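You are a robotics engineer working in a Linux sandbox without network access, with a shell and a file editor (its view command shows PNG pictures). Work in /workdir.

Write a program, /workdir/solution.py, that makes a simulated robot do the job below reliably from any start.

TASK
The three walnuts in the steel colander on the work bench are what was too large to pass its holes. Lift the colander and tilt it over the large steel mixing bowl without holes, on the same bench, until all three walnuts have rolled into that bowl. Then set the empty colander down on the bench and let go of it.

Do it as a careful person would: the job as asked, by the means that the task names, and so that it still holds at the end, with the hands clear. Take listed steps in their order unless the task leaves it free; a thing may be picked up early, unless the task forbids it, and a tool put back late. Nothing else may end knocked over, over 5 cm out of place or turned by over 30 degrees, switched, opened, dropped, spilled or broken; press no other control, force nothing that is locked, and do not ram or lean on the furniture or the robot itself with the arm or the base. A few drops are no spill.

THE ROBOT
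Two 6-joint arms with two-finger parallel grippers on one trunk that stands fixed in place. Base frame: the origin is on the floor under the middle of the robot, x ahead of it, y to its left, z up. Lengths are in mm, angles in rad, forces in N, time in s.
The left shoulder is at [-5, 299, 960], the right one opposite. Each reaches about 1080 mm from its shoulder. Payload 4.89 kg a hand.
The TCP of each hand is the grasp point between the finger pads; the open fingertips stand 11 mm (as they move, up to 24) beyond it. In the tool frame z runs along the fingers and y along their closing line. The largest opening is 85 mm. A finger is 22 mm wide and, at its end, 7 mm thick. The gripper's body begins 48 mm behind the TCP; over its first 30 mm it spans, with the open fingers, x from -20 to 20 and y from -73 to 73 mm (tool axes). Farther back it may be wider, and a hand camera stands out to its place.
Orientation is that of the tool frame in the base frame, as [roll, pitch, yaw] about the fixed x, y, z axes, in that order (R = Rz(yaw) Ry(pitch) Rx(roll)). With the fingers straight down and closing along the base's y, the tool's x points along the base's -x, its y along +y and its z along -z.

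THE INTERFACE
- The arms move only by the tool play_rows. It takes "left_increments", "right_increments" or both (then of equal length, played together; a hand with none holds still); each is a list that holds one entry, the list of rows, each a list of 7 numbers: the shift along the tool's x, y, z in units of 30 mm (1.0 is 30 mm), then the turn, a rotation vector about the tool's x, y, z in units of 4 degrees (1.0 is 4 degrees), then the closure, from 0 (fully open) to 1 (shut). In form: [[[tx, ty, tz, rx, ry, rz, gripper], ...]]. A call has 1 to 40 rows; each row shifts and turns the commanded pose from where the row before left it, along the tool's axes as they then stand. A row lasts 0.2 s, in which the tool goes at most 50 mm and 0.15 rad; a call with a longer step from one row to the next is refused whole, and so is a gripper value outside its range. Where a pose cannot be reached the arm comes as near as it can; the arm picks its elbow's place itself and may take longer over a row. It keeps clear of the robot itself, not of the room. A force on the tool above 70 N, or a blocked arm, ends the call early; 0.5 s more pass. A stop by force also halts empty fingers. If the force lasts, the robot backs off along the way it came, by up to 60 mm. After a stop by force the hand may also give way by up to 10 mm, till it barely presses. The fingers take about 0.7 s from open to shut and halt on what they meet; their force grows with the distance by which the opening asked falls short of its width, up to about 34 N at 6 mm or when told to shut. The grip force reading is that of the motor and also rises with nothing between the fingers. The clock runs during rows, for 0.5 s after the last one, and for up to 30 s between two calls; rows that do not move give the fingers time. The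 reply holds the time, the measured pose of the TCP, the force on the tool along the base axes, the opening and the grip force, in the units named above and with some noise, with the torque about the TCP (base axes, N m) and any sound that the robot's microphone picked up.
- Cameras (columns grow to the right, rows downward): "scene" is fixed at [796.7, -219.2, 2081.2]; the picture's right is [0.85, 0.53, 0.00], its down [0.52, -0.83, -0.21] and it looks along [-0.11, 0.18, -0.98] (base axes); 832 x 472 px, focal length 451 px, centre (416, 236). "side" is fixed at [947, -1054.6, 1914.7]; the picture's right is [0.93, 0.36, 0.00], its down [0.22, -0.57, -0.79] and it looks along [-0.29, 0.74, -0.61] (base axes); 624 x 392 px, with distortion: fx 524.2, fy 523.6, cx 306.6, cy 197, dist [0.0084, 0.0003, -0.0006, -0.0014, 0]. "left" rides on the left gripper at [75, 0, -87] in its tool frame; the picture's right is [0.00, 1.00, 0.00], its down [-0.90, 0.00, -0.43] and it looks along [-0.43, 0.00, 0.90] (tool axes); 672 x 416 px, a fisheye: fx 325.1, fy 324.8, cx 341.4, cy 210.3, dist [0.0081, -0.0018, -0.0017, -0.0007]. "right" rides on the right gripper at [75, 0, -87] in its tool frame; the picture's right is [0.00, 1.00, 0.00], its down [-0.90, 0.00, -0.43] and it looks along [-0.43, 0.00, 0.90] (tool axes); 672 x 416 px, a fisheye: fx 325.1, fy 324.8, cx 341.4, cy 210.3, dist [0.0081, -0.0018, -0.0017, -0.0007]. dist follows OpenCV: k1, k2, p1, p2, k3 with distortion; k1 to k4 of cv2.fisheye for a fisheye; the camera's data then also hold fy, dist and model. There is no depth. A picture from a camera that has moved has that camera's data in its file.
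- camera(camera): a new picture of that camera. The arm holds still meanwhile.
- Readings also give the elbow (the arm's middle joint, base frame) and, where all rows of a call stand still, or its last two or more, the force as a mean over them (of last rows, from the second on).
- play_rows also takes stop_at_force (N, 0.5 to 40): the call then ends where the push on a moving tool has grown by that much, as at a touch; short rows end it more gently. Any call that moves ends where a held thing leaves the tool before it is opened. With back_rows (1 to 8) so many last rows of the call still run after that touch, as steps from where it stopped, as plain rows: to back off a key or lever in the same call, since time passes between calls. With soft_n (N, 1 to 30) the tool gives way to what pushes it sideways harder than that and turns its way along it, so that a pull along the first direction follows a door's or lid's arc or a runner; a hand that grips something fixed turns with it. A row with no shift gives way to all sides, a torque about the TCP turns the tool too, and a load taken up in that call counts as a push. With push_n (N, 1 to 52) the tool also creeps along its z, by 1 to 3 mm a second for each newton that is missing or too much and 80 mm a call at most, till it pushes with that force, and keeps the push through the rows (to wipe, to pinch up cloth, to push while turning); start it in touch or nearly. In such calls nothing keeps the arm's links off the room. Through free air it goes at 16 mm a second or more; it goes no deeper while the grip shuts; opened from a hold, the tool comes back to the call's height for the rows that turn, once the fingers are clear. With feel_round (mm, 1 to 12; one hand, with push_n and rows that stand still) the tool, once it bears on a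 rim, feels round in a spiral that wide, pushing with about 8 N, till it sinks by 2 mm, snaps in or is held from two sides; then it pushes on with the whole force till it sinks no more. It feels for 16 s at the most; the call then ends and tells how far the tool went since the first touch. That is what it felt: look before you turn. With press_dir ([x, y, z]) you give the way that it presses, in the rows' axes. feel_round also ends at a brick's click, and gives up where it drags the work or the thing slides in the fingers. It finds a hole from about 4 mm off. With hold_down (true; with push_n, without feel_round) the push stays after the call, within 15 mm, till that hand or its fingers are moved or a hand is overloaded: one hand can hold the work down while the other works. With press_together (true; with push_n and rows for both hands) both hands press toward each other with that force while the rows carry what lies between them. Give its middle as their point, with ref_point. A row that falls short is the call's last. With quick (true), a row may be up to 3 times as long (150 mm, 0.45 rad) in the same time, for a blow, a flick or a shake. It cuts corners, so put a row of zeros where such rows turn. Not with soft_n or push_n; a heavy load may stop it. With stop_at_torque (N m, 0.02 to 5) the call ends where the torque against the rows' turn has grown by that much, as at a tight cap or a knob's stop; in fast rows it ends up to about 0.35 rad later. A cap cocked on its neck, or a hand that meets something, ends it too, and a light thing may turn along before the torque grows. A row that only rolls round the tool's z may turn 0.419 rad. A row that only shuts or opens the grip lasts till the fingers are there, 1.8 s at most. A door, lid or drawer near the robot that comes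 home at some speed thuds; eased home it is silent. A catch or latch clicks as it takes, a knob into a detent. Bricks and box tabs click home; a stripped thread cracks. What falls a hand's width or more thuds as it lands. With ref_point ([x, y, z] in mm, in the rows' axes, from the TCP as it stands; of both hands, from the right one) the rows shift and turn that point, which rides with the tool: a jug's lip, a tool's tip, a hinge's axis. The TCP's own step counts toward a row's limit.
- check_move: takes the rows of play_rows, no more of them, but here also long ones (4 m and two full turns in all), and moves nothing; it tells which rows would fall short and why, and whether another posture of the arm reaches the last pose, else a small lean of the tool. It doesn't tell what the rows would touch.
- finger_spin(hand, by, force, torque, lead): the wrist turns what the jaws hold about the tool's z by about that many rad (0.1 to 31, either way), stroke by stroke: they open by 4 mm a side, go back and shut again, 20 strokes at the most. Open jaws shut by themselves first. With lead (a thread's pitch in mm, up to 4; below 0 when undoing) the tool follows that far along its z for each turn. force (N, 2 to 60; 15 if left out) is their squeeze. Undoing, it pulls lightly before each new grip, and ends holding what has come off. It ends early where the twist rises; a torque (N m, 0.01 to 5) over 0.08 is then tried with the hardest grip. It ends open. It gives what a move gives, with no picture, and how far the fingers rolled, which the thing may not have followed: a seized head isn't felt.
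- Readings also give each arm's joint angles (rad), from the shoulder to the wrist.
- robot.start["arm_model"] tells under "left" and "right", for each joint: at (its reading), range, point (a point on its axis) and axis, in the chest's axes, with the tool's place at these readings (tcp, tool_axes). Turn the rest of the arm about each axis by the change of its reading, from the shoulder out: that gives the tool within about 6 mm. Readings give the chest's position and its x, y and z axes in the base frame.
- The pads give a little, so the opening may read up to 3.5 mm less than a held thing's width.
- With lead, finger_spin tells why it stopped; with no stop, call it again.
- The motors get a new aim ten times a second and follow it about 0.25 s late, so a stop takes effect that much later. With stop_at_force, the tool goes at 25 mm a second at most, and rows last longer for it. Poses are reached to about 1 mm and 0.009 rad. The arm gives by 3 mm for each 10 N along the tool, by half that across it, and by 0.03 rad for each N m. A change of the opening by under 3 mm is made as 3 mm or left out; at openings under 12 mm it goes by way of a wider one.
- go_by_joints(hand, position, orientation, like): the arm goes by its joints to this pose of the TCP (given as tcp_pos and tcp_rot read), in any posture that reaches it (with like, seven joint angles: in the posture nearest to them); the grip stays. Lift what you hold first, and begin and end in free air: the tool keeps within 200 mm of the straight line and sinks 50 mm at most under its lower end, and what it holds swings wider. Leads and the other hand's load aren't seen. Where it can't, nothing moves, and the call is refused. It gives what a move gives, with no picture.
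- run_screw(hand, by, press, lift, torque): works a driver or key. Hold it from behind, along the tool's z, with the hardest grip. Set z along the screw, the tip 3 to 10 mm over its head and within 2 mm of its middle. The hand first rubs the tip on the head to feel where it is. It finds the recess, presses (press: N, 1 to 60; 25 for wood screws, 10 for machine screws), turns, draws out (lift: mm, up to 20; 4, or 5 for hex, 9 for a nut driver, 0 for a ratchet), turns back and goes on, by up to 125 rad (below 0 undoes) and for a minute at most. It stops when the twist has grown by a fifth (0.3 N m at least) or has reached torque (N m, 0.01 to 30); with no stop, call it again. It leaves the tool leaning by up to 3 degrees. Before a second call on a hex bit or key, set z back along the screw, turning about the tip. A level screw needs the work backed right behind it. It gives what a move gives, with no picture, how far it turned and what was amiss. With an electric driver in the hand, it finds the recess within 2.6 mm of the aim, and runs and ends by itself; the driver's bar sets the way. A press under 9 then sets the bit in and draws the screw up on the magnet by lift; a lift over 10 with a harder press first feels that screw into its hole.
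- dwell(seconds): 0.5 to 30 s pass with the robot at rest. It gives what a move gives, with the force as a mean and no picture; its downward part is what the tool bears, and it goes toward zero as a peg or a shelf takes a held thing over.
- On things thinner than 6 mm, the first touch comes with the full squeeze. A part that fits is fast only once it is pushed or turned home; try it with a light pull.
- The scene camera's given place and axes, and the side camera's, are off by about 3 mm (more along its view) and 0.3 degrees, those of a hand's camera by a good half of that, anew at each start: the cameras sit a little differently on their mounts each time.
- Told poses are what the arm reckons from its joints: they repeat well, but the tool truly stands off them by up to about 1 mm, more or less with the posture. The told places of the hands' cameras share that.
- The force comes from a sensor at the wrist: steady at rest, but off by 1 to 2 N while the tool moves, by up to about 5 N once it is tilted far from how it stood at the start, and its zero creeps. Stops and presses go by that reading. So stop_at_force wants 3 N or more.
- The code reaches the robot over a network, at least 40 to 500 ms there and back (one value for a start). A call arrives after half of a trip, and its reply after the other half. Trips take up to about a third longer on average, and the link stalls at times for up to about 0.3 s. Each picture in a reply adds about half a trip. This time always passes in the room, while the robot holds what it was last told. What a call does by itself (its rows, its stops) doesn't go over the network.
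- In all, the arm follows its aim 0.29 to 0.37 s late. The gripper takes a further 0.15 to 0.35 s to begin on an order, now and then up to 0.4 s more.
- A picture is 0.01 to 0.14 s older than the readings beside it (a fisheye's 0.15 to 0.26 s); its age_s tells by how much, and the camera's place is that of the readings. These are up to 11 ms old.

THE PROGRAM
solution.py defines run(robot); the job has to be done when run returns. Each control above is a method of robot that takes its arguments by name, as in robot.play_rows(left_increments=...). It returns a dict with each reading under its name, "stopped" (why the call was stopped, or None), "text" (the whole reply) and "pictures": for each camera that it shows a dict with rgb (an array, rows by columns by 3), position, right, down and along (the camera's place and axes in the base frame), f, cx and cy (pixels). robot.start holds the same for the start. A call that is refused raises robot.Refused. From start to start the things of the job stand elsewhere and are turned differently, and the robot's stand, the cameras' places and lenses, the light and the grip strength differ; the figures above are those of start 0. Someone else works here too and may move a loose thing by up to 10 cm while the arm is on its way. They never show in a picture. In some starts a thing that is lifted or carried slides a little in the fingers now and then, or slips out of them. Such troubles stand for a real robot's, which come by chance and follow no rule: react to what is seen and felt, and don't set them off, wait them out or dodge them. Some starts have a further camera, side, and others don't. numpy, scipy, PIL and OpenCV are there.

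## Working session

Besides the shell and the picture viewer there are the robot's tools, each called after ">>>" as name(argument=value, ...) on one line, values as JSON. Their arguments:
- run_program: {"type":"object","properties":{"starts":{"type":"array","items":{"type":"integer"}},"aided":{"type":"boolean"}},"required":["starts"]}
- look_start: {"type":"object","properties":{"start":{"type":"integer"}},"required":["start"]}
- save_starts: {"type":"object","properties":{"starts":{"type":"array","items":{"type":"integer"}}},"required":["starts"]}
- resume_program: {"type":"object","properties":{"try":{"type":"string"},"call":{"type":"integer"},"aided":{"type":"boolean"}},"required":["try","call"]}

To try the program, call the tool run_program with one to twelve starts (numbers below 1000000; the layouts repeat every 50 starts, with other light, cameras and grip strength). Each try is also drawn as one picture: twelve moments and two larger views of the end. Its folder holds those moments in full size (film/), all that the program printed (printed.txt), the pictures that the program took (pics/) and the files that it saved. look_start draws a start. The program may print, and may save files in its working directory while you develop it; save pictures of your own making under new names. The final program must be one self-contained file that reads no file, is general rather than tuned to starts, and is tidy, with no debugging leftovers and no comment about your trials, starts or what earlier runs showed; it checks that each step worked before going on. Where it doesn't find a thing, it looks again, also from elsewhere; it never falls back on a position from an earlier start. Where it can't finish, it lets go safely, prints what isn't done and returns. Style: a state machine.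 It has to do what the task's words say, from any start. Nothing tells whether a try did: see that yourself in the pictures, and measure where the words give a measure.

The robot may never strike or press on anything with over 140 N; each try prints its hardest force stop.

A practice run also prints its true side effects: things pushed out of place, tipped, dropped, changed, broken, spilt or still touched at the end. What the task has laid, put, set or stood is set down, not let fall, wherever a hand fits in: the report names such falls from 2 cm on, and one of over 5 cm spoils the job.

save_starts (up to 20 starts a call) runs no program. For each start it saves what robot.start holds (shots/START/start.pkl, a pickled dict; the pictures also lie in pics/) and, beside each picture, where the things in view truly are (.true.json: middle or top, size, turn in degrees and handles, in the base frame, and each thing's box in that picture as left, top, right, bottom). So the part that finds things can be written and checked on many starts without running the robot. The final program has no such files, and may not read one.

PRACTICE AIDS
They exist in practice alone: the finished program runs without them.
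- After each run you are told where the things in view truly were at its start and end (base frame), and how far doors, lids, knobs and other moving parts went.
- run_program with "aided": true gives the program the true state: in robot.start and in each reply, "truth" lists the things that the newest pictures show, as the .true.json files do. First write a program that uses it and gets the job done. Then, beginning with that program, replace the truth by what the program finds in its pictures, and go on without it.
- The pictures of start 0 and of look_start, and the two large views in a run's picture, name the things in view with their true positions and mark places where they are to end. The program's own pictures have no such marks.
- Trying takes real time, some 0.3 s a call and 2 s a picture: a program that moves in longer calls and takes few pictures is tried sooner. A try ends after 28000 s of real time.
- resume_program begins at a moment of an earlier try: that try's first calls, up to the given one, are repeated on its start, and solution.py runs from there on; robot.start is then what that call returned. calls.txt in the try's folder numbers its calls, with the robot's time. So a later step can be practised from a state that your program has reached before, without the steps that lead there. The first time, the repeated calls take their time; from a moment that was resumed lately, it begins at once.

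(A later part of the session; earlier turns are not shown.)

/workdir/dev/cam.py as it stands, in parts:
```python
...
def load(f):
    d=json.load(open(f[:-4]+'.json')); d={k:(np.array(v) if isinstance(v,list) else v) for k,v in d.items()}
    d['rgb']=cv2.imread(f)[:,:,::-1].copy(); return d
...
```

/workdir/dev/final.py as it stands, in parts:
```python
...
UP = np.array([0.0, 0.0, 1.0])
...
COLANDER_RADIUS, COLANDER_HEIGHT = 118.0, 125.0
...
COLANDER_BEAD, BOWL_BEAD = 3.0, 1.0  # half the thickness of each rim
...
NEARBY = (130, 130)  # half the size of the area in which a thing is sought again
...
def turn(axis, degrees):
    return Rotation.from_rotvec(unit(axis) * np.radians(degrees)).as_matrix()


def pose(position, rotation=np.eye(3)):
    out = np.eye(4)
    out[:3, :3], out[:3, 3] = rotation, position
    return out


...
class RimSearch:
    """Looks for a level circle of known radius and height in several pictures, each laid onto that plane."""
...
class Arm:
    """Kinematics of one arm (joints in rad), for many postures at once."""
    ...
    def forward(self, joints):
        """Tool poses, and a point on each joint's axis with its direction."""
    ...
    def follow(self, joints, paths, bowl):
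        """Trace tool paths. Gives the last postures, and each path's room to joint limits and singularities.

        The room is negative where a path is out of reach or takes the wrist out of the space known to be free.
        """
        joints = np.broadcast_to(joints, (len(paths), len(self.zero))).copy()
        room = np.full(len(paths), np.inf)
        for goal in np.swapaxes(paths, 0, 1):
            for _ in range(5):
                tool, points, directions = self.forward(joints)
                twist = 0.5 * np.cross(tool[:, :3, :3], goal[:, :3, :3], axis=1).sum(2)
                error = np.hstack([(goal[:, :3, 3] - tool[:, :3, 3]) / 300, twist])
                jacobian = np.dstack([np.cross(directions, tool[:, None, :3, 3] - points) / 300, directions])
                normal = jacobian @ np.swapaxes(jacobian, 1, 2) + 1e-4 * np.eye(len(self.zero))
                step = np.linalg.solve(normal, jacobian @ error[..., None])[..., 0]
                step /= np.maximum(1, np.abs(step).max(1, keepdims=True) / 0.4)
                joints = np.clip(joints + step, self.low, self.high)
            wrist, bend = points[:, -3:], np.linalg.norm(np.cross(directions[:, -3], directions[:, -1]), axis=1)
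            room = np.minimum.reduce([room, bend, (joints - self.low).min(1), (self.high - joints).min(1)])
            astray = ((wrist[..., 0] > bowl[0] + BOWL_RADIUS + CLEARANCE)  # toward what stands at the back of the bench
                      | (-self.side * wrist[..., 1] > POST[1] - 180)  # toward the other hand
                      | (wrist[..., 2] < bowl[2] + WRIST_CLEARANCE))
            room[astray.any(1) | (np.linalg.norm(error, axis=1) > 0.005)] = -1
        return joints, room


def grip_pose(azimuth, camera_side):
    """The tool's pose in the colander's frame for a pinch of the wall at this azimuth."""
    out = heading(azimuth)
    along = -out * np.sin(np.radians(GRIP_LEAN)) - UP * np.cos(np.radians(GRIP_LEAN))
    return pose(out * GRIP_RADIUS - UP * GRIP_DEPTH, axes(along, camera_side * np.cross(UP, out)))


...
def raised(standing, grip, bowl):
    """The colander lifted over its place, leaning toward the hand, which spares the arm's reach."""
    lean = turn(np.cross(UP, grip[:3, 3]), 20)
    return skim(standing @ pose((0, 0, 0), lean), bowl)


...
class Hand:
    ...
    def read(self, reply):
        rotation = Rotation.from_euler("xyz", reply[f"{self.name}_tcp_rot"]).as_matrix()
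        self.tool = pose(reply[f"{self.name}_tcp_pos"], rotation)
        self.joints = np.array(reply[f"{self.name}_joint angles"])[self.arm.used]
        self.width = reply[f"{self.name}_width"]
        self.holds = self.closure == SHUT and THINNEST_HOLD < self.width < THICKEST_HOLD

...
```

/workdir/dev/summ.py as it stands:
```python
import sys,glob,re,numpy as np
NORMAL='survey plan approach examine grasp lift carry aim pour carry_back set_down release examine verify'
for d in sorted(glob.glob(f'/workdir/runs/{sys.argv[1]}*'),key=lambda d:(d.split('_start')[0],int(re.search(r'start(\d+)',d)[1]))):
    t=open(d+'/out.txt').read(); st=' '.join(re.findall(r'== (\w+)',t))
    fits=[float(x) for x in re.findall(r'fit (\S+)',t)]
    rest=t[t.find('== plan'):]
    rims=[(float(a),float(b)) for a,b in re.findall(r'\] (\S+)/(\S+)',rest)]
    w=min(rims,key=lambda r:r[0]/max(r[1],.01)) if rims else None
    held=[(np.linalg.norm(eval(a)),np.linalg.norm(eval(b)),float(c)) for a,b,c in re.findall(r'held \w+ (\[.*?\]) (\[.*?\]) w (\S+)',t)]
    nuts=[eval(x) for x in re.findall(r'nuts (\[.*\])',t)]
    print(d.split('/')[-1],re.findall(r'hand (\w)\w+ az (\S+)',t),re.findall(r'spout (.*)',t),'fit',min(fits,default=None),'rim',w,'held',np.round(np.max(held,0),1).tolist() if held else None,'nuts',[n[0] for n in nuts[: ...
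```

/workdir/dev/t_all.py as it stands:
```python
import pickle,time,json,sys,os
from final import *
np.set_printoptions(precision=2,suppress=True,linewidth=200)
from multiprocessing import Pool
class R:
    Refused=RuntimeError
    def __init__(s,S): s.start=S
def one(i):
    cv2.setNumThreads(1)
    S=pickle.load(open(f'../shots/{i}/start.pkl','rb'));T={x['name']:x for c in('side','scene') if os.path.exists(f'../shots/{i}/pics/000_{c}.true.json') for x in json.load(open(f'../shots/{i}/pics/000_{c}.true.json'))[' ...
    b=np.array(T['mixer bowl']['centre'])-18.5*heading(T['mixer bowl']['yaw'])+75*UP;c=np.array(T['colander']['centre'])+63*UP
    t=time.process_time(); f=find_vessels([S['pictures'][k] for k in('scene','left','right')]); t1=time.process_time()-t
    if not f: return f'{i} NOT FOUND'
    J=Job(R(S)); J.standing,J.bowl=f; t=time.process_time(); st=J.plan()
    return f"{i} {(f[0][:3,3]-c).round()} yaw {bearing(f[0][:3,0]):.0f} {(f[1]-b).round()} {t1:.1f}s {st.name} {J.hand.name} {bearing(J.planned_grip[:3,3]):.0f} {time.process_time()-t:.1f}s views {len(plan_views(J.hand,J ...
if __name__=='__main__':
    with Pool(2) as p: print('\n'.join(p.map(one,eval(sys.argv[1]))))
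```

>>> run_program(starts=[1,2,17,26,34,35,37,38,39], aided=true)

```text
start 1: the program ran to its end; ended at 74 s after 36 calls; force stops 0; side effects: none; picture: runs/022_start1/film.png
truly, at the start (base frame, mm): colander middle [730.0, -150.0, 972.0], turned 0.0 degrees; mixer bowl middle [706.0, 135.0, 985.0], turned 73.0 degrees; walnut middle [754.0, -136.0, 945.0], turned -90.0 degrees; walnut middle [698.0, -137.0, 944.0], turned -88.0 degrees; walnut middle [734.0, -175.0, 945.0], turned -87.0 degrees
truly, at the end (base frame, mm): colander middle [730.0, -151.0, 972.0], turned 0.0 degrees; mixer bowl middle [706.0, 135.0, 985.0], turned 73.0 degrees; walnut middle [694.0, -112.0, 948.0], turned 65.0 degrees; walnut middle [692.0, -176.0, 944.0], turned -146.0 degrees; walnut middle [701.0, -142.0, 947.0], turned 16.0 degrees
truly, parts that move: waffle iron switch slides from 0 (shut) to 12 (open) mm: 0 at the start, 0 to 0 on the way, 0 at the end; waffle iron lid turns from 0 (shut) to 100 (open) degrees: -0 at the start, -0 to -0 on the way, -0 at the end; egg boiler switch slides from 0 (shut) to 12 (open) mm: 0 at the start, 0 to 0 on the way, 0 at the end
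scenario giveup
Cannot test.
Not done: emptying the colander; seeing all 3 walnuts in the bowl (0 seen)

start 2: the program ran to its end; ended at 129 s after 74 calls; force stops 0; side effects: none; picture: runs/022_start2/film.png
truly, at the start (base frame, mm): colander middle [680.0, -150.0, 972.0], turned 0.0 degrees; mixer bowl middle [680.0, 147.0, 985.0], turned -102.0 degrees; walnut middle [704.0, -136.0, 945.0], turned -90.0 degrees; walnut middle [648.0, -137.0, 944.0], turned -88.0 degrees; walnut middle [684.0, -175.0, 945.0], turned -87.0 degrees
truly, at the end (base frame, mm): colander middle [679.0, -155.0, 972.0], turned 0.0 degrees; mixer bowl middle [680.0, 147.0, 985.0], turned -102.0 degrees; walnut middle [689.0, 134.0, 930.0], turned -143.0 degrees; walnut middle [679.0, 194.0, 931.0], turned -47.0 degrees; walnut middle [684.0, 165.0, 932.0], turned -61.0 degrees
truly, parts that move: waffle iron switch slides from 0 (shut) to 12 (open) mm: 0 at the start, 0 to 0 on the way, 0 at the end; waffle iron lid turns from 0 (shut) to 100 (open) degrees: -0 at the start, -0 to -0 on the way, -0 at the end; egg boiler lid turns from 0 (shut) to 105 (open) degrees: -0 at the start, -0 to -0 on the way, -0 at the end; egg boiler switch slides from 0 (shut) to 12 (open) mm: 0 at the start, 0 to 0 on the way, 0 at the end
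scenario refuse
POUR was interrupted: test
Done: the walnuts are in the bowl and the empty colander stands on the bench.

start 17: the program ran to its end; ended at 44 s after 24 calls; force stops 0; side effects: none; picture: runs/022_start17/film.png
truly, at the start (base frame, mm): colander middle [730.0, -150.0, 972.0], turned 0.0 degrees; mixer bowl middle [715.0, 97.0, 985.0], turned 174.0 degrees; walnut middle [754.0, -136.0, 945.0], turned -90.0 degrees; walnut middle [698.0, -137.0, 944.0], turned -88.0 degrees; walnut middle [734.0, -175.0, 945.0], turned -87.0 degrees
truly, at the end (base frame, mm): colander middle [729.0, -148.0, 972.0], turned 1.0 degrees; mixer bowl middle [715.0, 97.0, 985.0], turned 174.0 degrees; walnut middle [697.0, -169.0, 945.0], turned -125.0 degrees; walnut middle [677.0, -157.0, 948.0], turned -70.0 degrees; walnut middle [714.0, -195.0, 946.0], turned -138.0 degrees
truly, parts that move: top coffee drawer slides from 0 (shut) to 430 (open) mm: 0 at the start, 0 to 0 on the way, 0 at the end
scenario leftother
CARRY was interrupted: the left hand fell short of its goal
Cannot reach both the colander and the bowl.
Not done: emptying the colander; seeing all 3 walnuts in the bowl (0 seen)

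start 26: the program ran to its end; ended at 122 s after 65 calls; force stops 0; side effects: none; picture: runs/022_start26/film.png
truly, at the start (base frame, mm): colander middle [780.0, -250.0, 972.0], turned 0.0 degrees; mixer bowl middle [789.0, 204.0, 985.0], turned 95.0 degrees; walnut middle [804.0, -236.0, 945.0], turned -90.0 degrees; walnut middle [748.0, -237.0, 944.0], turned -88.0 degrees; walnut middle [784.0, -275.0, 945.0], turned -87.0 degrees
truly, at the end (base frame, mm): colander middle [777.0, -146.0, 972.0], turned -2.0 degrees; mixer bowl middle [789.0, 204.0, 985.0], turned 95.0 degrees; walnut middle [774.0, 204.0, 930.0], turned 99.0 degrees; walnut middle [809.0, 162.0, 932.0], turned 149.0 degrees; walnut middle [810.0, 200.0, 929.0], turned 4.0 degrees
truly, parts that move: waffle iron switch slides from 0 (shut) to 12 (open) mm: 0 at the start, 0 to 0 on the way, 0 at the end; top baking drawer slides from 0 (shut) to 430 (open) mm: 0 at the start, 0 to 0 on the way, 0 at the end; frother button slides from 0 (shut) to 3 (open) mm: -0 at the start, -0 to -0 on the way, -0 at the end; second baking drawer slides from 0 (shut) to 430 (open) mm: 0 at the start, 0 to 0 on the way, 0 at the end; egg boiler switch slides from 0 (shut) to 12 (open) mm: 0 at the start, 0 to 0 on the way, 0 at the end; egg boiler lid turns from 0 (shut) to 105 (open) degrees: -0 at the start, -0 to -0 on the way, -0 at the end
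scenario fetchfar
Done: the walnuts are in the bowl and the empty colander stands on the bench.

start 34: the program ran to its end; ended at 87 s after 46 calls; force stops 0; side effects: none; picture: runs/022_start34/film.png
truly, at the start (base frame, mm): colander middle [730.0, -200.0, 972.0], turned 0.0 degrees; mixer bowl middle [737.0, 214.0, 985.0], turned 179.0 degrees; walnut middle [754.0, -185.0, 945.0], turned -90.0 degrees; walnut middle [698.0, -187.0, 944.0], turned -88.0 degrees; walnut middle [734.0, -225.0, 945.0], turned -87.0 degrees
truly, at the end (base frame, mm): colander middle [728.0, -201.0, 972.0], turned 0.0 degrees; mixer bowl middle [737.0, 214.0, 985.0], turned 179.0 degrees; walnut middle [754.0, 244.0, 928.0], turned -99.0 degrees; walnut middle [740.0, 191.0, 929.0], turned 134.0 degrees; walnut middle [780.0, 231.0, 931.0], turned 122.0 degrees
truly, parts that move: waffle iron switch slides from 0 (shut) to 12 (open) mm: 0 at the start, 0 to 0 on the way, 0 at the end; top baking drawer slides from 0 (shut) to 430 (open) mm: 0 at the start, 0 to 0 on the way, 0 at the end; frother button slides from 0 (shut) to 3 (open) mm: -0 at the start, -0 to -0 on the way, -0 at the end; egg boiler lid turns from 0 (shut) to 105 (open) degrees: -0 at the start, -0 to -0 on the way, -0 at the end; egg boiler switch slides from 0 (shut) to 12 (open) mm: 0 at the start, 0 to 0 on the way, 0 at the end
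scenario blind
Done: the walnuts are in the bowl and the empty colander stands on the bench.

start 35: the program ran to its end; ended at 104 s after 62 calls; force stops 0; side effects: none; picture: runs/022_start35/film.png
truly, at the start (base frame, mm): colander middle [730.0, -250.0, 972.0], turned 0.0 degrees; mixer bowl middle [732.0, 61.0, 985.0], turned -92.0 degrees; walnut middle [754.0, -236.0, 945.0], turned -90.0 degrees; walnut middle [698.0, -237.0, 944.0], turned -88.0 degrees; walnut middle [734.0, -275.0, 945.0], turned -87.0 degrees
truly, at the end (base frame, mm): colander middle [727.0, -249.0, 972.0], turned 0.0 degrees; mixer bowl middle [732.0, 61.0, 985.0], turned -92.0 degrees; walnut middle [752.0, 103.0, 930.0], turned 136.0 degrees; walnut middle [735.0, 54.0, 928.0], turned 57.0 degrees; walnut middle [762.0, 68.0, 931.0], turned -81.0 degrees
truly, parts that move: waffle iron switch slides from 0 (shut) to 12 (open) mm: 0 at the start, 0 to 0 on the way, 0 at the end; egg boiler switch slides from 0 (shut) to 12 (open) mm: 0 at the start, 0 to 0 on the way, 0 at the end; egg boiler lid turns from 0 (shut) to 105 (open) degrees: -0 at the start, -0 to -0 on the way, -0 at the end; waffle iron lid turns from 0 (shut) to 100 (open) degrees: -0 at the start, -0 to -0 on the way, -0 at the end
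scenario lose
LIFT was interrupted: the colander left the fingers
Done: the walnuts are in the bowl and the empty colander stands on the bench.

start 37: the program ran to its end; ended at 82 s after 43 calls; force stops 0; side effects: none; picture: runs/022_start37/film.png
truly, at the start (base frame, mm): colander middle [780.0, -250.0, 972.0], turned 0.0 degrees; mixer bowl middle [745.0, 13.0, 985.0], turned 98.0 degrees; walnut middle [804.0, -236.0, 945.0], turned -90.0 degrees; walnut middle [748.0, -237.0, 944.0], turned -88.0 degrees; walnut middle [784.0, -275.0, 945.0], turned -87.0 degrees
truly, at the end (base frame, mm): colander middle [782.0, -272.0, 972.0], turned -1.0 degrees; mixer bowl middle [745.0, 13.0, 985.0], turned 98.0 degrees; walnut middle [742.0, 15.0, 930.0], turned 81.0 degrees; walnut middle [763.0, -26.0, 928.0], turned 144.0 degrees; walnut middle [772.0, 9.0, 931.0], turned -59.0 degrees
truly, parts that move: top coffee drawer slides from 0 (shut) to 430 (open) mm: 0 at the start, 0 to 0 on the way, 0 at the end; waffle iron switch slides from 0 (shut) to 12 (open) mm: 0 at the start, 0 to 0 on the way, 0 at the end
scenario right
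Done: the walnuts are in the bowl and the empty colander stands on the bench.

start 38: the program ran to its end; ended at 101 s after 70 calls; force stops 0; side effects: none; picture: runs/022_start38/film.png
truly, at the start (base frame, mm): colander middle [730.0, -200.0, 972.0], turned 0.0 degrees; mixer bowl middle [747.0, 125.0, 985.0], turned -93.0 degrees; walnut middle [754.0, -186.0, 945.0], turned -90.0 degrees; walnut middle [698.0, -187.0, 944.0], turned -88.0 degrees; walnut middle [734.0, -225.0, 945.0], turned -87.0 degrees
truly, at the end (base frame, mm): colander middle [730.0, -200.0, 972.0], turned -1.0 degrees; mixer bowl middle [747.0, 125.0, 985.0], turned -93.0 degrees; walnut middle [751.0, 132.0, 929.0], turned 33.0 degrees; walnut middle [727.0, 158.0, 930.0], turned 150.0 degrees; walnut middle [774.0, 156.0, 931.0], turned 106.0 degrees
truly, parts that move: waffle iron switch slides from 0 (shut) to 12 (open) mm: 0 at the start, 0 to 0 on the way, 0 at the end; egg boiler lid turns from 0 (shut) to 105 (open) degrees: -0 at the start, -0 to -0 on the way, -0 at the end; waffle iron lid turns from 0 (shut) to 100 (open) degrees: -0 at the start, -0 to -0 on the way, -0 at the end; egg boiler switch slides from 0 (shut) to 12 (open) mm: 0 at the start, 0 to 0 on the way, 0 at the end
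scenario miss
Done: the walnuts are in the bowl and the empty colander stands on the bench.

start 39: the program ran to its end; ended at 98 s after 67 calls; force stops 0; side effects: none; picture: runs/022_start39/film.png
truly, at the start (base frame, mm): colander middle [680.0, -200.0, 972.0], turned 0.0 degrees; mixer bowl middle [665.0, 92.0, 985.0], turned 169.0 degrees; walnut middle [704.0, -186.0, 945.0], turned -90.0 degrees; walnut middle [648.0, -187.0, 944.0], turned -88.0 degrees; walnut middle [684.0, -225.0, 945.0], turned -87.0 degrees
truly, at the end (base frame, mm): colander middle [680.0, -200.0, 972.0], turned 0.0 degrees; mixer bowl middle [665.0, 92.0, 985.0], turned 169.0 degrees; walnut middle [658.0, 70.0, 931.0], turned -50.0 degrees; walnut middle [692.0, 59.0, 931.0], turned 34.0 degrees; walnut middle [690.0, 113.0, 929.0], turned -18.0 degrees
truly, parts that move: waffle iron switch slides from 0 (shut) to 12 (open) mm: 0 at the start, 0 to 0 on the way, 0 at the end; waffle iron lid turns from 0 (shut) to 100 (open) degrees: -0 at the start, -0 to -0 on the way, -0 at the end; egg boiler lid turns from 0 (shut) to 105 (open) degrees: -0 at the start, -0 to -0 on the way, -0 at the end; egg boiler switch slides from 0 (shut) to 12 (open) mm: 0 at the start, 0 to 0 on the way, 0 at the end
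scenario stuck
Done: the walnuts are in the bowl and the empty colander stands on the bench.
```

```bash
cd /workdir/dev; python3 summ.py 022 | cut -c1-420; cp final.py ../solution.py
```

```text
022_start1 [('l', '150')] ['[-50.0, -170.0]'] fit 0.27 rim (0.45, 0.26) held [1.8, 2.2, 4.3] nuts [] None 
      survey plan approach examine grasp lift carry aim give_up carry_back release
022_start2 [('l', '130'), ('l', '130')] ['[-60.0, -161.0]', '[-60.0, -160.0]'] fit 0.25 rim (0.57, 0.36) held [2.2, 2.4, 4.4] nuts [0.13, 0.14] [0.68, 0.38] 
      survey plan approach examine grasp lift carry aim pour recover carry_back set_down release examine plan approach examine grasp lift carry aim pour carry_back set_down release examine verify EXC Refused('test')
022_start17 [('l', '-150')] [] fit 0.31 rim (0.82, 0.37) held [3.3, 1.7, 4.5] nuts [] None 
      survey plan approach examine grasp lift carry recover set_down release examine plan give_up EXC Halted('the left hand fell short of its goal')
022_start26 [('r', '110'), ('l', '130')] ['None', '[-80.0, -142.0]'] fit 0.27 rim (0.33, 0.23) held [1.5, 1.6, 4.4] nuts [0.16, 0.12] [0.69, 0.27] 
      survey plan approach examine grasp lift carry carry_back set_down release examine plan approach examine grasp lift carry aim pour carry_back set_down release examine verify
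022_start34 [('l', '110')] ['[-90.0, -151.0]'] fit 0.23 rim (0.16, 0.15) held [4.4, 6.9, 4.3] nuts [0.16, 0.12] [0.79, 0.22] 
022_start35 [('l', '130'), ('l', '130')] ['[-70.0, -152.0]'] fit 0.25 rim (0.3, 0.3) held [2.2, 1.7, 4.4] nuts [0.11, 0.1] [0.86, 0.27] 
      survey plan approach examine grasp lift recover survey plan approach examine grasp lift carry aim pour carry_back set_down release examine verify EXC Halted('the colander left the fingers')
022_start37 [('r', '-130')] ['[90.0, 153.0]'] fit 0.24 rim (0.42, 0.24) held [2.9, 6.6, 4.8] nuts [0.16, 0.11] [0.73, 0.05] 
022_start38 [('l', '130'), ('l', '130'), ('l', '130')] ['[-70.0, -151.0]'] fit 0.27 rim (0.38, 0.26) held [2.1, 1.2, 4.3] nuts [0.21, 0.12] [0.84, 0.1] 
      survey plan approach examine plan approach examine grasp release examine plan approach examine grasp lift carry aim pour carry_back set_down release examine verify
022_start39 [('l', '130')] ['[-60.0, -160.0]', '[-60.0, -160.0]', '[-60.0, -160.0]'] fit 0.28 rim (0.88, 0.35) held [3.7, 1.7, 4.4] nuts [0.09, 0.09, 0.12, 0.07] [0.81, 0.41] 
      survey plan approach examine grasp lift carry aim pour aim carry aim carry aim pour carry_back set_down release examine verify
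```

```bash
cd /workdir/dev; sed -n '/== plan/,$p' ../runs/022_start17/out.txt | cut -c1-170; grep spout ../runs/016_start17/out.txt; python3 - <<'E'
import glob,numpy as np
from final import *
from cam import load
for f in sorted(glob.glob('../runs/021_start2008/pics/*.png'))[-8:]:
    r=RimSearch([load(f)],np.array([800,-150,1036.]),NEARBY,COLANDER_RADIUS,COLANDER_BEAD); print(f[-14:],r.middle.round(),round(r.score,2))
E
```

```text
== plan t=0
   hand left az -150 cpu 0.1
== approach t=0
   right t=5.5 at [540.0, -480.0, 1380.0] err [0.7, 0.1] F [0.9, 1.0, 0.5] T [-0.16, 0.1, 0.03] w 42.0  
   left t=9.3 at [611.0, -217.0, 1103.0] err [0.7, 0.2] F [-0.9, 1.1, 0.1] T [-0.12, -0.09, -0.05] w 42.9  
== examine t=9.3
   TRUTH [('col', [730.0, -150.0, 972.0], 0.0, 0), ('mix', [715.0, 97.0, 985.0], 174.0, 0)]
   rim R118 [729.0, -149.0, 1035.0] 1.32/0.28
   fit 0.63 [-0.2, -0.3, 0.2, 0.1, 0.1, -0.0]
   rim R100 [733.0, 96.0, 1062.0] 0.82/0.37
   standing [727.0, -151.0, 1037.0] yaw 1 tilt 0 bowl [733.0, 96.0, 1062.0] cpu 0.3
== grasp t=9.3
   left t=11.4 at [618.0, -217.0, 1077.0] err [0.7, 0.2] F [-0.9, 1.0, 0.7] T [-0.12, -0.09, -0.04] w 42.9  
   left t=15.2 at [635.0, -207.0, 1008.0] err [0.6, 0.2] F [-0.8, 1.3, 0.5] T [-0.16, -0.09, -0.05] w 42.9  
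   left t=17.4 at [635.0, -207.0, 1009.0] err [0.5, 0.4] F [0.2, 1.3, 1.6] T [-0.18, 0.05, -0.08] w 4.5  
   fit 0.36 [0.2, -1.2, -0.2, -0.6, -0.0, -0.3]
   held True [-0.3, 3.0, 1.2] [1.3, 0.5, 0.9] w 4.5
== lift t=17.4
   left t=21.0 at [648.0, -196.0, 1149.0] err [14.7, 1.5] F [-1.4, 1.9, -4.2] T [-0.38, 0.21, -0.17] w 4.5  
   fit 0.31 [-0.1, -1.3, 0.1, -0.2, -0.1, -0.2]
   held True [0.0, 3.3, -0.4] [0.5, 1.0, 0.6] w 4.5
== carry t=21.0
   left t=22.6 at [646.0, -195.0, 1157.0] err [178.3, 64.2] F [-1.6, 2.2, -4.0] T [-0.43, 0.2, -0.19] w 4.5  
   EXC Halted('the left hand fell short of its goal')
== recover t=22.6
== set_down t=22.6
   left t=29.0 at [639.0, -205.0, 1025.0] err [1.7, 0.3] F [-0.9, 1.5, -2.8] T [-0.41, 0.27, -0.05] w 4.5  
   left t=32.0 at [638.0, -205.0, 1009.0] err [14.0, 0.4] F [-0.3, 2.2, -1.9] T [-0.45, 0.1, -0.06] w 4.5 stopped in row 12 (left hand): the force on the tool changed by 
== release t=32.0
   left t=34.0 at [638.0, -205.0, 1009.0] err [0.5, 0.2] F [-0.5, 1.5, 0.7] T [-0.18, -0.04, -0.04] w 42.9  
   left t=36.2 at [617.0, -218.0, 1098.0] err [7.0, 0.4] F [-0.8, 1.7, 0.1] T [-0.21, -0.1, -0.06] w 42.9  
== examine t=36.2
   TRUTH [('col', [729.0, -148.0, 972.0], 1.0, 0), ('mix', [715.0, 97.0, 985.0], 174.0, 0)]
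   rim R118 [727.0, -149.0, 1037.0] 1.31/0.35
   fit 0.57 [-0.1, -0.0, -0.0, 0.0, -0.0, -0.1]
   rim R100 [733.0, 96.0, 1062.0] 0.78/0.32
   standing [726.0, -149.0, 1037.0] yaw 1 tilt 0 bowl [733.0, 96.0, 1062.0] cpu 0.3
== plan t=36.2
== give_up t=36.2
   left t=42.6 at [538.0, 480.0, 1380.0] err [2.5, 0.1] F [0.3, -2.8, -3.1] T [0.15, -0.12, 0.1] w 42.9  
   right t=43.6 at [540.0, -480.0, 1380.0] err [0.5, 0.2] F [1.1, -0.1, 0.4] T [-0.01, 0.13, 0.07] w 42.0  
   spout [70.0, 71.0]
/050_scene.png [ 780. -152. 1036.] 0.58
/051_right.png [ 820. -144. 1036.] 0.24
s/052_side.png [ 836. -138. 1036.] 0.63
s/053_left.png [ 836. -142. 1036.] 0.45
s/055_left.png [ 834. -136. 1036.] 0.22
/056_scene.png [ 834. -140. 1036.] 0.62
/057_right.png [ 836. -144. 1036.] 0.25
s/058_side.png [ 836. -138. 1036.] 0.62
```

```bash
cd /workdir; sed -n '/== lift/,/== aim/p' runs/016_start17/out.txt | cut -c1-150; sed -n 10,20p runs/022_start17/calls.txt; cat > solution.py <<'E'
import numpy as np
from scipy.spatial.transform import Rotation
def run(robot):
    S=robot.start; R=Rotation.from_euler('xyz',S['left_tcp_rot']).as_matrix()
    print(S['text'][:700]); print(S['left_joint angles'],S['left_elbow'],S['right_elbow'])
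    for d in([0,0,40],[0,-30,0],[0,30,0]):
        print(d,robot.check_move(left_increments=[[list(R.T@d/30)+[0,0,0,1]]])['text'][:500])
E
```

```text
== lift t=18.0
   left t=21.8 at [647.0, -195.0, 1163.0] err [2.7, 0.5] F [-1.0, 2.2, -4.2] T [-0.4, 0.26, -0.18] w 4.8  
   fit 0.27 [0.1, -1.0, 0.3, -0.5, -0.1, -0.1]
   held True [-0.2, 2.6, -1.7] [0.9, 0.7, 0.2] w 4.8
== carry t=21.8
   left t=28.0 at [611.0, -53.0, 1263.0] err [3.7, 1.1] F [0.1, -4.5, -6.8] T [0.22, 0.25, -0.04] w 4.5  
   spout [70.0, 71.0]
== aim t=28.0
10 15.2 s play_rows
11 17.4 s play_rows
12 17.6 s camera
13 21.0 s play_rows
14 21.2 s camera
15 22.6 s play_rows
16 29.0 s play_rows
17 32.0 s play_rows
18 34.0 s play_rows
19 36.2 s play_rows
20 36.4 s camera
```

>>> resume_program(try="022_start17", call=15)

```text
start 17: the program ran to its end; ended at 23 s after 3 calls; force stops 0; side effects: colander is still touched; picture: runs/023_start17/film.png
truly, at the start (base frame, mm): colander middle [730.0, -150.0, 972.0], turned 0.0 degrees; mixer bowl middle [715.0, 97.0, 985.0], turned 174.0 degrees; walnut middle [754.0, -136.0, 945.0], turned -90.0 degrees; walnut middle [698.0, -137.0, 944.0], turned -88.0 degrees; walnut middle [734.0, -175.0, 945.0], turned -87.0 degrees
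truly, at the end (base frame, mm): colander middle [743.0, -136.0, 1156.0], turned -1.0 degrees; mixer bowl middle [715.0, 97.0, 985.0], turned 174.0 degrees; walnut middle [720.0, -151.0, 1118.0], turned -123.0 degrees; walnut middle [700.0, -140.0, 1117.0], turned -63.0 degrees; walnut middle [737.0, -178.0, 1119.0], turned -136.0 degrees; milk jug middle [946.0, -112.0, 965.0], turned -100.0 degrees; coffee mug middle [951.0, -296.0, 955.0], turned -120.0 degrees
truly, parts that move: top coffee drawer slides from 0 (shut) to 430 (open) mm: 0 at the start, 0 to 0 on the way, 0 at the end
t: 22.6
left_tcp_pos: [646.6, -194.8, 1157.2]
left_tcp_rot: [2.557, -0.007, 2.1]
left_force: [-1.6, 2.2, -4.0]
left_ft_torque: [-0.43, 0.2, -0.19]
left_width: 4.5
left_grasp_force: 37.4
left_joint angles: [0.805, 1.049, 0.0, 0.066, 1.264, 2.138, -0.283]
left_elbow: [311.2, 150.0, 1171.9]
left hand out of reach, approached as far as the arm can: row 1 (row 1: joint 3 at its end (1 is at the shoulder); short by 11.0 mm and 0.0 rad)
right_tcp_pos: [539.7, -480.5, 1379.7]
right_tcp_rot: [-3.141, 0.628, -1.901]
right_force: [0.3, -0.1, 1.0]
right_ft_torque: [-0.07, 0.05, 0.01]
right_width: 42.0
right_grasp_force: 0.1
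right_joint angles: [-0.709, 0.079, 0.0, 0.904, 0.719, 0.993, -2.028]
right_elbo
[0.805, 1.049, 0.0, 0.066, 1.264, 2.138, -0.283] [311.2, 150.0, 1171.9] [90.0, -436.0, 1384.0]
[0, 0, 40] left hand would fall short: row 1 (row 1: joint 3 at its end (1 is at the shoulder); short by 36.0 mm and 0.0 rad; no clear posture reaches the last pose from here; it does with the tool turned by [-0.087, -0.471, -0.209] rad about the base axes)
[0, -30, 0] left hand would fall short: row 1 (row 1: joint 3 at its end (1 is at the shoulder); short by 28.0 mm and 0.0 rad; no clear posture reaches the last pose from here; it does with the tool turned by [-0.087, -0.471, -0.209] rad about the base axes)
[0, 30, 0] every row is in reach
```

```bash
cd /workdir; cp dev/final.py solution.py
```

```text
(no output)
```

```bash
cd /workdir/dev; python3 - <<'E'
import pickle,json,re,glob
from final import *
np.set_printoptions(precision=3,suppress=True,linewidth=160)
S=pickle.load(open('../shots/17/start.pkl','rb')); A=Arm(S,'left'); print(A.low,A.high); print(A.points,A.axes)
q=np.array([[0.805, 1.049, 0.066, 1.264, 2.138, -0.283]]); T,P,_=A.forward(q); print(T[0,:3,3])
for e in(0,.03,.066,.12,.2,.3,.4,.5):
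    q[0,2]=e; T,P,D=A.forward(q); v=P[0,3]-P[0,1]; v-=D[0,1]*(v@D[0,1]); print(e,np.linalg.norm(v).round(1))
b=np.array([733,96,1062.]); g=grip_pose(-150,-1)
for st in(pose([730,-150,1035]),pose([727,-151,1037],turn(UP,1))):
    goal=raised(st,g,b)@g; q[0,2]=.5; print(goal[:3,3],A.follow(q[0],[[goal]*4],b))
# the least elbow angle and the largest shortfall in ordinary runs
o=[]
for d in sorted(glob.glob('../runs/02[01]_*')+glob.glob('../runs/01[789]_*')):
    L=pickle.load(open(d+'/log.pkl','rb')); e=min((x['last']['left_joint angles'][3],x['state']) for x in L)
    err=max(float(m[1]) for l in open(d+'/out.txt') if 'stopped' not in l and (m:=re.search(r'err \[(\S+),',l)))
    o.append((e,err,d[8:]))
print(*sorted(o)[:8],sep='\n'); print(max(o,key=lambda x:x[1]))
E
```

```text
[-2.967 -1.658  0.035 -1.152 -2.967 -3.054] [2.967 1.955 2.862 4.765 2.967 3.054]
[[  60.084  420.088  960.   ]
 [   9.658  291.598  960.   ]
 [ -15.312  442.103 1377.7  ]
 [ 306.263  316.039 1563.1  ]
 [ 259.84   197.748 1563.1  ]
 [ 353.032  161.229 1463.2  ]] [[ 0.     0.    -1.   ]
 [ 0.365  0.931  0.   ]
 [ 0.365  0.931  0.   ]
 [-0.365 -0.931  0.   ]
 [ 0.931 -0.365  0.   ]
 [-0.     0.     1.   ]]
[ 645.999 -195.174 1157.49 ]
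0 817.0
0.03 816.9
0.066 816.5
0.12 815.5
0.2 812.9
0.3 807.8
0.4 800.7
0.5 791.6
[ 650.81  -195.72  1162.588] (array([[ 0.811,  1.042,  0.088,  1.298,  2.179, -0.289]]), array([0.053]))
[ 648.62  -198.095 1162.588] (array([[ 0.816,  0.997,  0.17 ,  1.316,  2.183, -0.261]]), array([-1.]))
((0.492, 'examine'), 4.4, '021_start2026')
((0.525, 'examine'), 3.0, '020_start87')
((0.538, 'examine'), 2.9, '017_start87')
((0.545, 'aim'), 2.6, '020_start88')
((0.553, 'aim'), 2.7, '021_start2000')
((0.56, 'aim'), 2.5, '020_start1019')
((0.572, 'aim'), 2.5, '021_start2024')
((0.583, 'aim'), 5.1, '021_start2008')
((0.583, 'aim'), 5.1, '021_start2008')
```

```bash
cd /workdir/dev; cp final.py final_v2.py; OMP_NUM_THREADS=1 python3 t_cov.py 40 > /tmp/a.txt; python3 - <<'E'
s=open('final.py').read()
def rep(a,b):
    global s
    assert s.count(a)==1,a; s=s.replace(a,b)
rep('''            room = np.minimum.reduce([room, bend, (joints - self.low).min(1), (self.high - joints).min(1)])
''','''            elbow = 1.5 * joints[:, 2] ** 2  # the reach that is left goes with the square of the elbow's angle
            room = np.minimum.reduce([room, bend, elbow, (joints - self.low).min(1), (self.high - joints).min(1)])
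''')
open('final.py','w').write(s)
E
OMP_NUM_THREADS=1 timeout 500 python3 t_cov.py 400 | cut -c1-200; echo; cut -c1-40 /tmp/a.txt
```

```text
NONE 2 0 [(126, [780.0, -200.0], [869.0, 76.0]), (326, [780.0, -200.0], [859.0, 71.0])]
left -130 side-1 aside20 tw120 2 0 [(94, [736.0, -59.0], [683.0, 228.0]), (322, [652.0, -76.0], [684.0, 165.0])]
left -130 side-1 aside20 tw160 2 0 [(67, [641.0, -100.0], [639.0, 216.0]), (187, [678.0, -76.0], [639.0, 216.0])]
left -150 side-1 aside20 tw120 2 0 [(83, [705.0, -94.0], [676.0, 157.0]), (252, [692.0, -189.0], [633.0, 94.0])]
left -150 side-1 aside30 tw120 3 0 [(172, [727.0, -165.0], [633.0, 94.0]), (209, [762.0, -69.0], [746.0, 170.0])]
left -150 side-1 aside40 tw120 2 0 [(59, [756.0, -189.0], [705.0, 81.0]), (304, [752.0, -161.0], [701.0, 81.0])]
left 110 side1 aside-10 tw200 38 6 [(4, [730.0, -250.0], [685.0, 197.0]), (14, [730.0, -150.0], [683.0, 228.0])]
left 110 side1 aside-20 tw200 56 4 [(7, [730.0, -200.0], [728.0, 146.0]), (23, [730.0, -150.0], [723.0, 221.0])]
left 110 side1 aside-20 tw240 4 0 [(88, [780.0, -150.0], [792.0, 381.0]), (112, [730.0, -150.0], [774.0, 372.0])]
left 110 side1 aside-30 tw200 21 0 [(82, [680.0, -150.0], [778.0, 164.0]), (85, [730.0, -200.0], [778.0, 170.0])]
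left 110 side1 aside0 tw200 5 0 [(71, [680.0, -250.0], [695.0, 266.0]), (269, [701.0, -78.0], [682.0, 246.0])]
left 130 side1 aside-10 tw200 31 6 [(2, [680.0, -150.0], [684.0, 165.0]), (3, [730.0, -150.0], [676.0, 157.0])]
left 130 side1 aside-20 tw200 53 12 [(8, [780.0, -150.0], [769.0, 297.0]), (9, [780.0, -150.0], [746.0, 170.0])]
left 130 side1 aside-20 tw240 1 0 [(234, [754.0, -274.0], [755.0, 214.0])]
left 130 side1 aside-30 tw200 49 3 [(0, [780.0, -250.0], [750.0, 115.0]), (26, [780.0, -250.0], [791.0, 186.0])]
left 130 side1 aside-40 tw200 34 0 [(53, [730.0, -250.0], [813.0, 68.0]), (65, [780.0, -200.0], [803.0, 107.0])]
left 130 side1 aside-40 tw240 20 0 [(66, [780.0, -250.0], [868.0, 145.0]), (156, [780.0, -200.0], [830.0, 192.0])]
left 150 side1 aside-20 tw200 20 2 [(1, [730.0, -150.0], [701.0, 117.0]), (17, [730.0, -150.0], [733.0, 95.0])]
left 150 side1 aside-30 tw200 16 2 [(25, [780.0, -200.0], [740.0, 89.0]), (33, [780.0, -200.0], [738.0, 69.0])]
left 150 side1 aside-40 tw200 9 2 [(6, [780.0, -200.0], [771.0, 72.0]), (37, [780.0, -250.0], [748.0, -5.0])]
left 150 side1 aside-40 tw240 4 0 [(46, [780.0, -200.0], [823.0, 37.0]), (153, [780.0, -200.0], [813.0, 37.0])]
left 90 side1 aside-10 tw200 15 3 [(20, [680.0, -150.0], [640.0, 199.0]), (27, [680.0, -150.0], [639.0, 216.0])]
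left 90 side1 aside0 tw200 5 0 [(107, [680.0, -150.0], [650.0, 276.0]), (140, [680.0, -150.0], [653.0, 264.0])]
right -130 side-1 aside40 tw160 3 0 [(55, [777.0, -332.0], [738.0, 97.0]), (117, [827.0, -297.0], [748.0, -5.0])]
right 150 side1 aside-50 tw280 1 0 [(320, [814.0, -331.0], [750.0, 115.0])]
right 150 side1 aside-60 tw280 1 0 [(302, [785.0, -338.0], [744.0, 201.0])]
right 90 side1 FETCH 1 0 [(262, [825.0, -320.0], [744.0, 201.0])]

left 110 side1 aside-10 tw200 6 6 [(4, [
left 110 side1 aside-20 tw200 6 6 [(7, [
left 110 side1 aside-30 tw200 2 2 [(26, 
left 130 side1 aside-10 tw200 6 6 [(2, [
left 130 side1 aside-20 tw200 11 11 [(0,
left 150 side1 aside-20 tw200 4 4 [(1, [
left 150 side1 aside-40 tw200 2 2 [(6, [
left 90 side1 aside-10 tw200 3 3 [(20, [
```

```bash
cd /workdir; cp dev/final.py solution.py; python3 -m py_compile solution.py; rm -rf __pycache__; awk '{ if (length($0)>120) print NR": "length($0) }' solution.py; grep -nE "open\(|pickle|truth|print\(|COLANDER_BEAD|COLANDER_FLOOR" solution.py; diff dev/final_v1.py solution.py | grep '^>' ; md5sum solution.py
```

```text
22:COLANDER_BEAD, BOWL_BEAD = 3.0, 1.0  # half the thickness of each rim
120:    one = np.column_stack([resample(HANDLE_LOOP, per_side), np.full(per_side, -COLANDER_BEAD)])
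278:                         COLANDER_RADIUS, COLANDER_BEAD) for bench in BENCH_HEIGHTS), key=lambda found: found.score)
290:    rim = RimSearch(pictures, expected[:3, 3], NEARBY, COLANDER_RADIUS, COLANDER_BEAD)
578:                print(f"{state.name} was interrupted: {trouble}")
714:                print("Done: the walnuts are in the bowl and the empty colander stands on the bench.")
741:        print("Not done:", "; ".join(goal for goal, reached in goals.items() if not reached) or "clearing the hands")
748:        print(f"Cannot {what}.")
> FLANGE_OUTSIDE, FLANGE_INSIDE, FLOOR_OUTLINE = (117.8, -1.5), (112.3, -3.7), (58.0, -105.0)  # (radius, z)
> def edge_support(field, curves, unhidden=True):
>     """How much of each curve's length (a row of pixels) runs along edges, from -1 to 1."""
>     length = np.abs(direction) + 1e-9
>     normal = -(direction / length) ** 2
>     return np.average(unhidden * (seen[..., 0] * normal.real + seen[..., 1] * normal.imag), axis=1, weights=length)
>     """How well the picture bears out each pose: the flange's edges, and the floor's as seen through the mouth."""
>     floor, eye = ring(*FLOOR_OUTLINE, 60), place(np.linalg.inv(frames), [picture["position"]])
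>     at_mouth = floor + (eye - floor) * floor[:, 2:] / (floor[:, 2:] - eye[..., 2:])
>     outlines = [(ring(*FLANGE_OUTSIDE, 120), True), (ring(*FLANGE_INSIDE, 120), True),
>                 (floor, np.linalg.norm(at_mouth[:, 1:], axis=2) < FLANGE_INSIDE[0])]
>     return np.mean([edge_support(field, project(picture, place(frames, points)), unhidden)
>                     for points, unhidden in outlines], axis=0)
> def fit_colander(picture, guess, pivot, shift, twist, least_support):
>     return frames[order[0]] if support[order[0]] > least_support else None
>     return fit_colander(close_up, guess, guess, shift=(8, 8, 10), twist=0, least_support=0.25)
>             elbow = 1.5 * joints[:, 2] ** 2  # the reach that is left goes with the square of the elbow's angle
>             room = np.minimum.reduce([room, bend, elbow, (joints - self.low).min(1), (self.high - joints).min(1)])
>     for aside in range(-60, 61, 10):  # with the lip not opposite the grip, the weight twists the wall in the fingers
>         if toward_handle > 45:
>             cost = (aside / 45) ** 2 + (toward_handle / 90) ** 2 + abs(swing) / 600 + away_from_robot
>             options.append((cost, lip, toward))
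>         seen = fit_colander(close_up, tool @ np.linalg.inv(self.planned_grip), tool,
>                             shift=(1, 2.5, 6), twist=(2, 14, 3), least_support=0.16)
>         if seen is None or not self.hand.holds:
>             return False
>         self.grip = np.linalg.inv(seen) @ tool
>         return within(self.grip, self.planned_grip, mm=15, degrees=20)
>         """Shift the colander's place along the line from the bowl, as near to this spacing as the arm allows."""
d3019ebcf8dc10df9cdf6d177878ff03  solution.py
```

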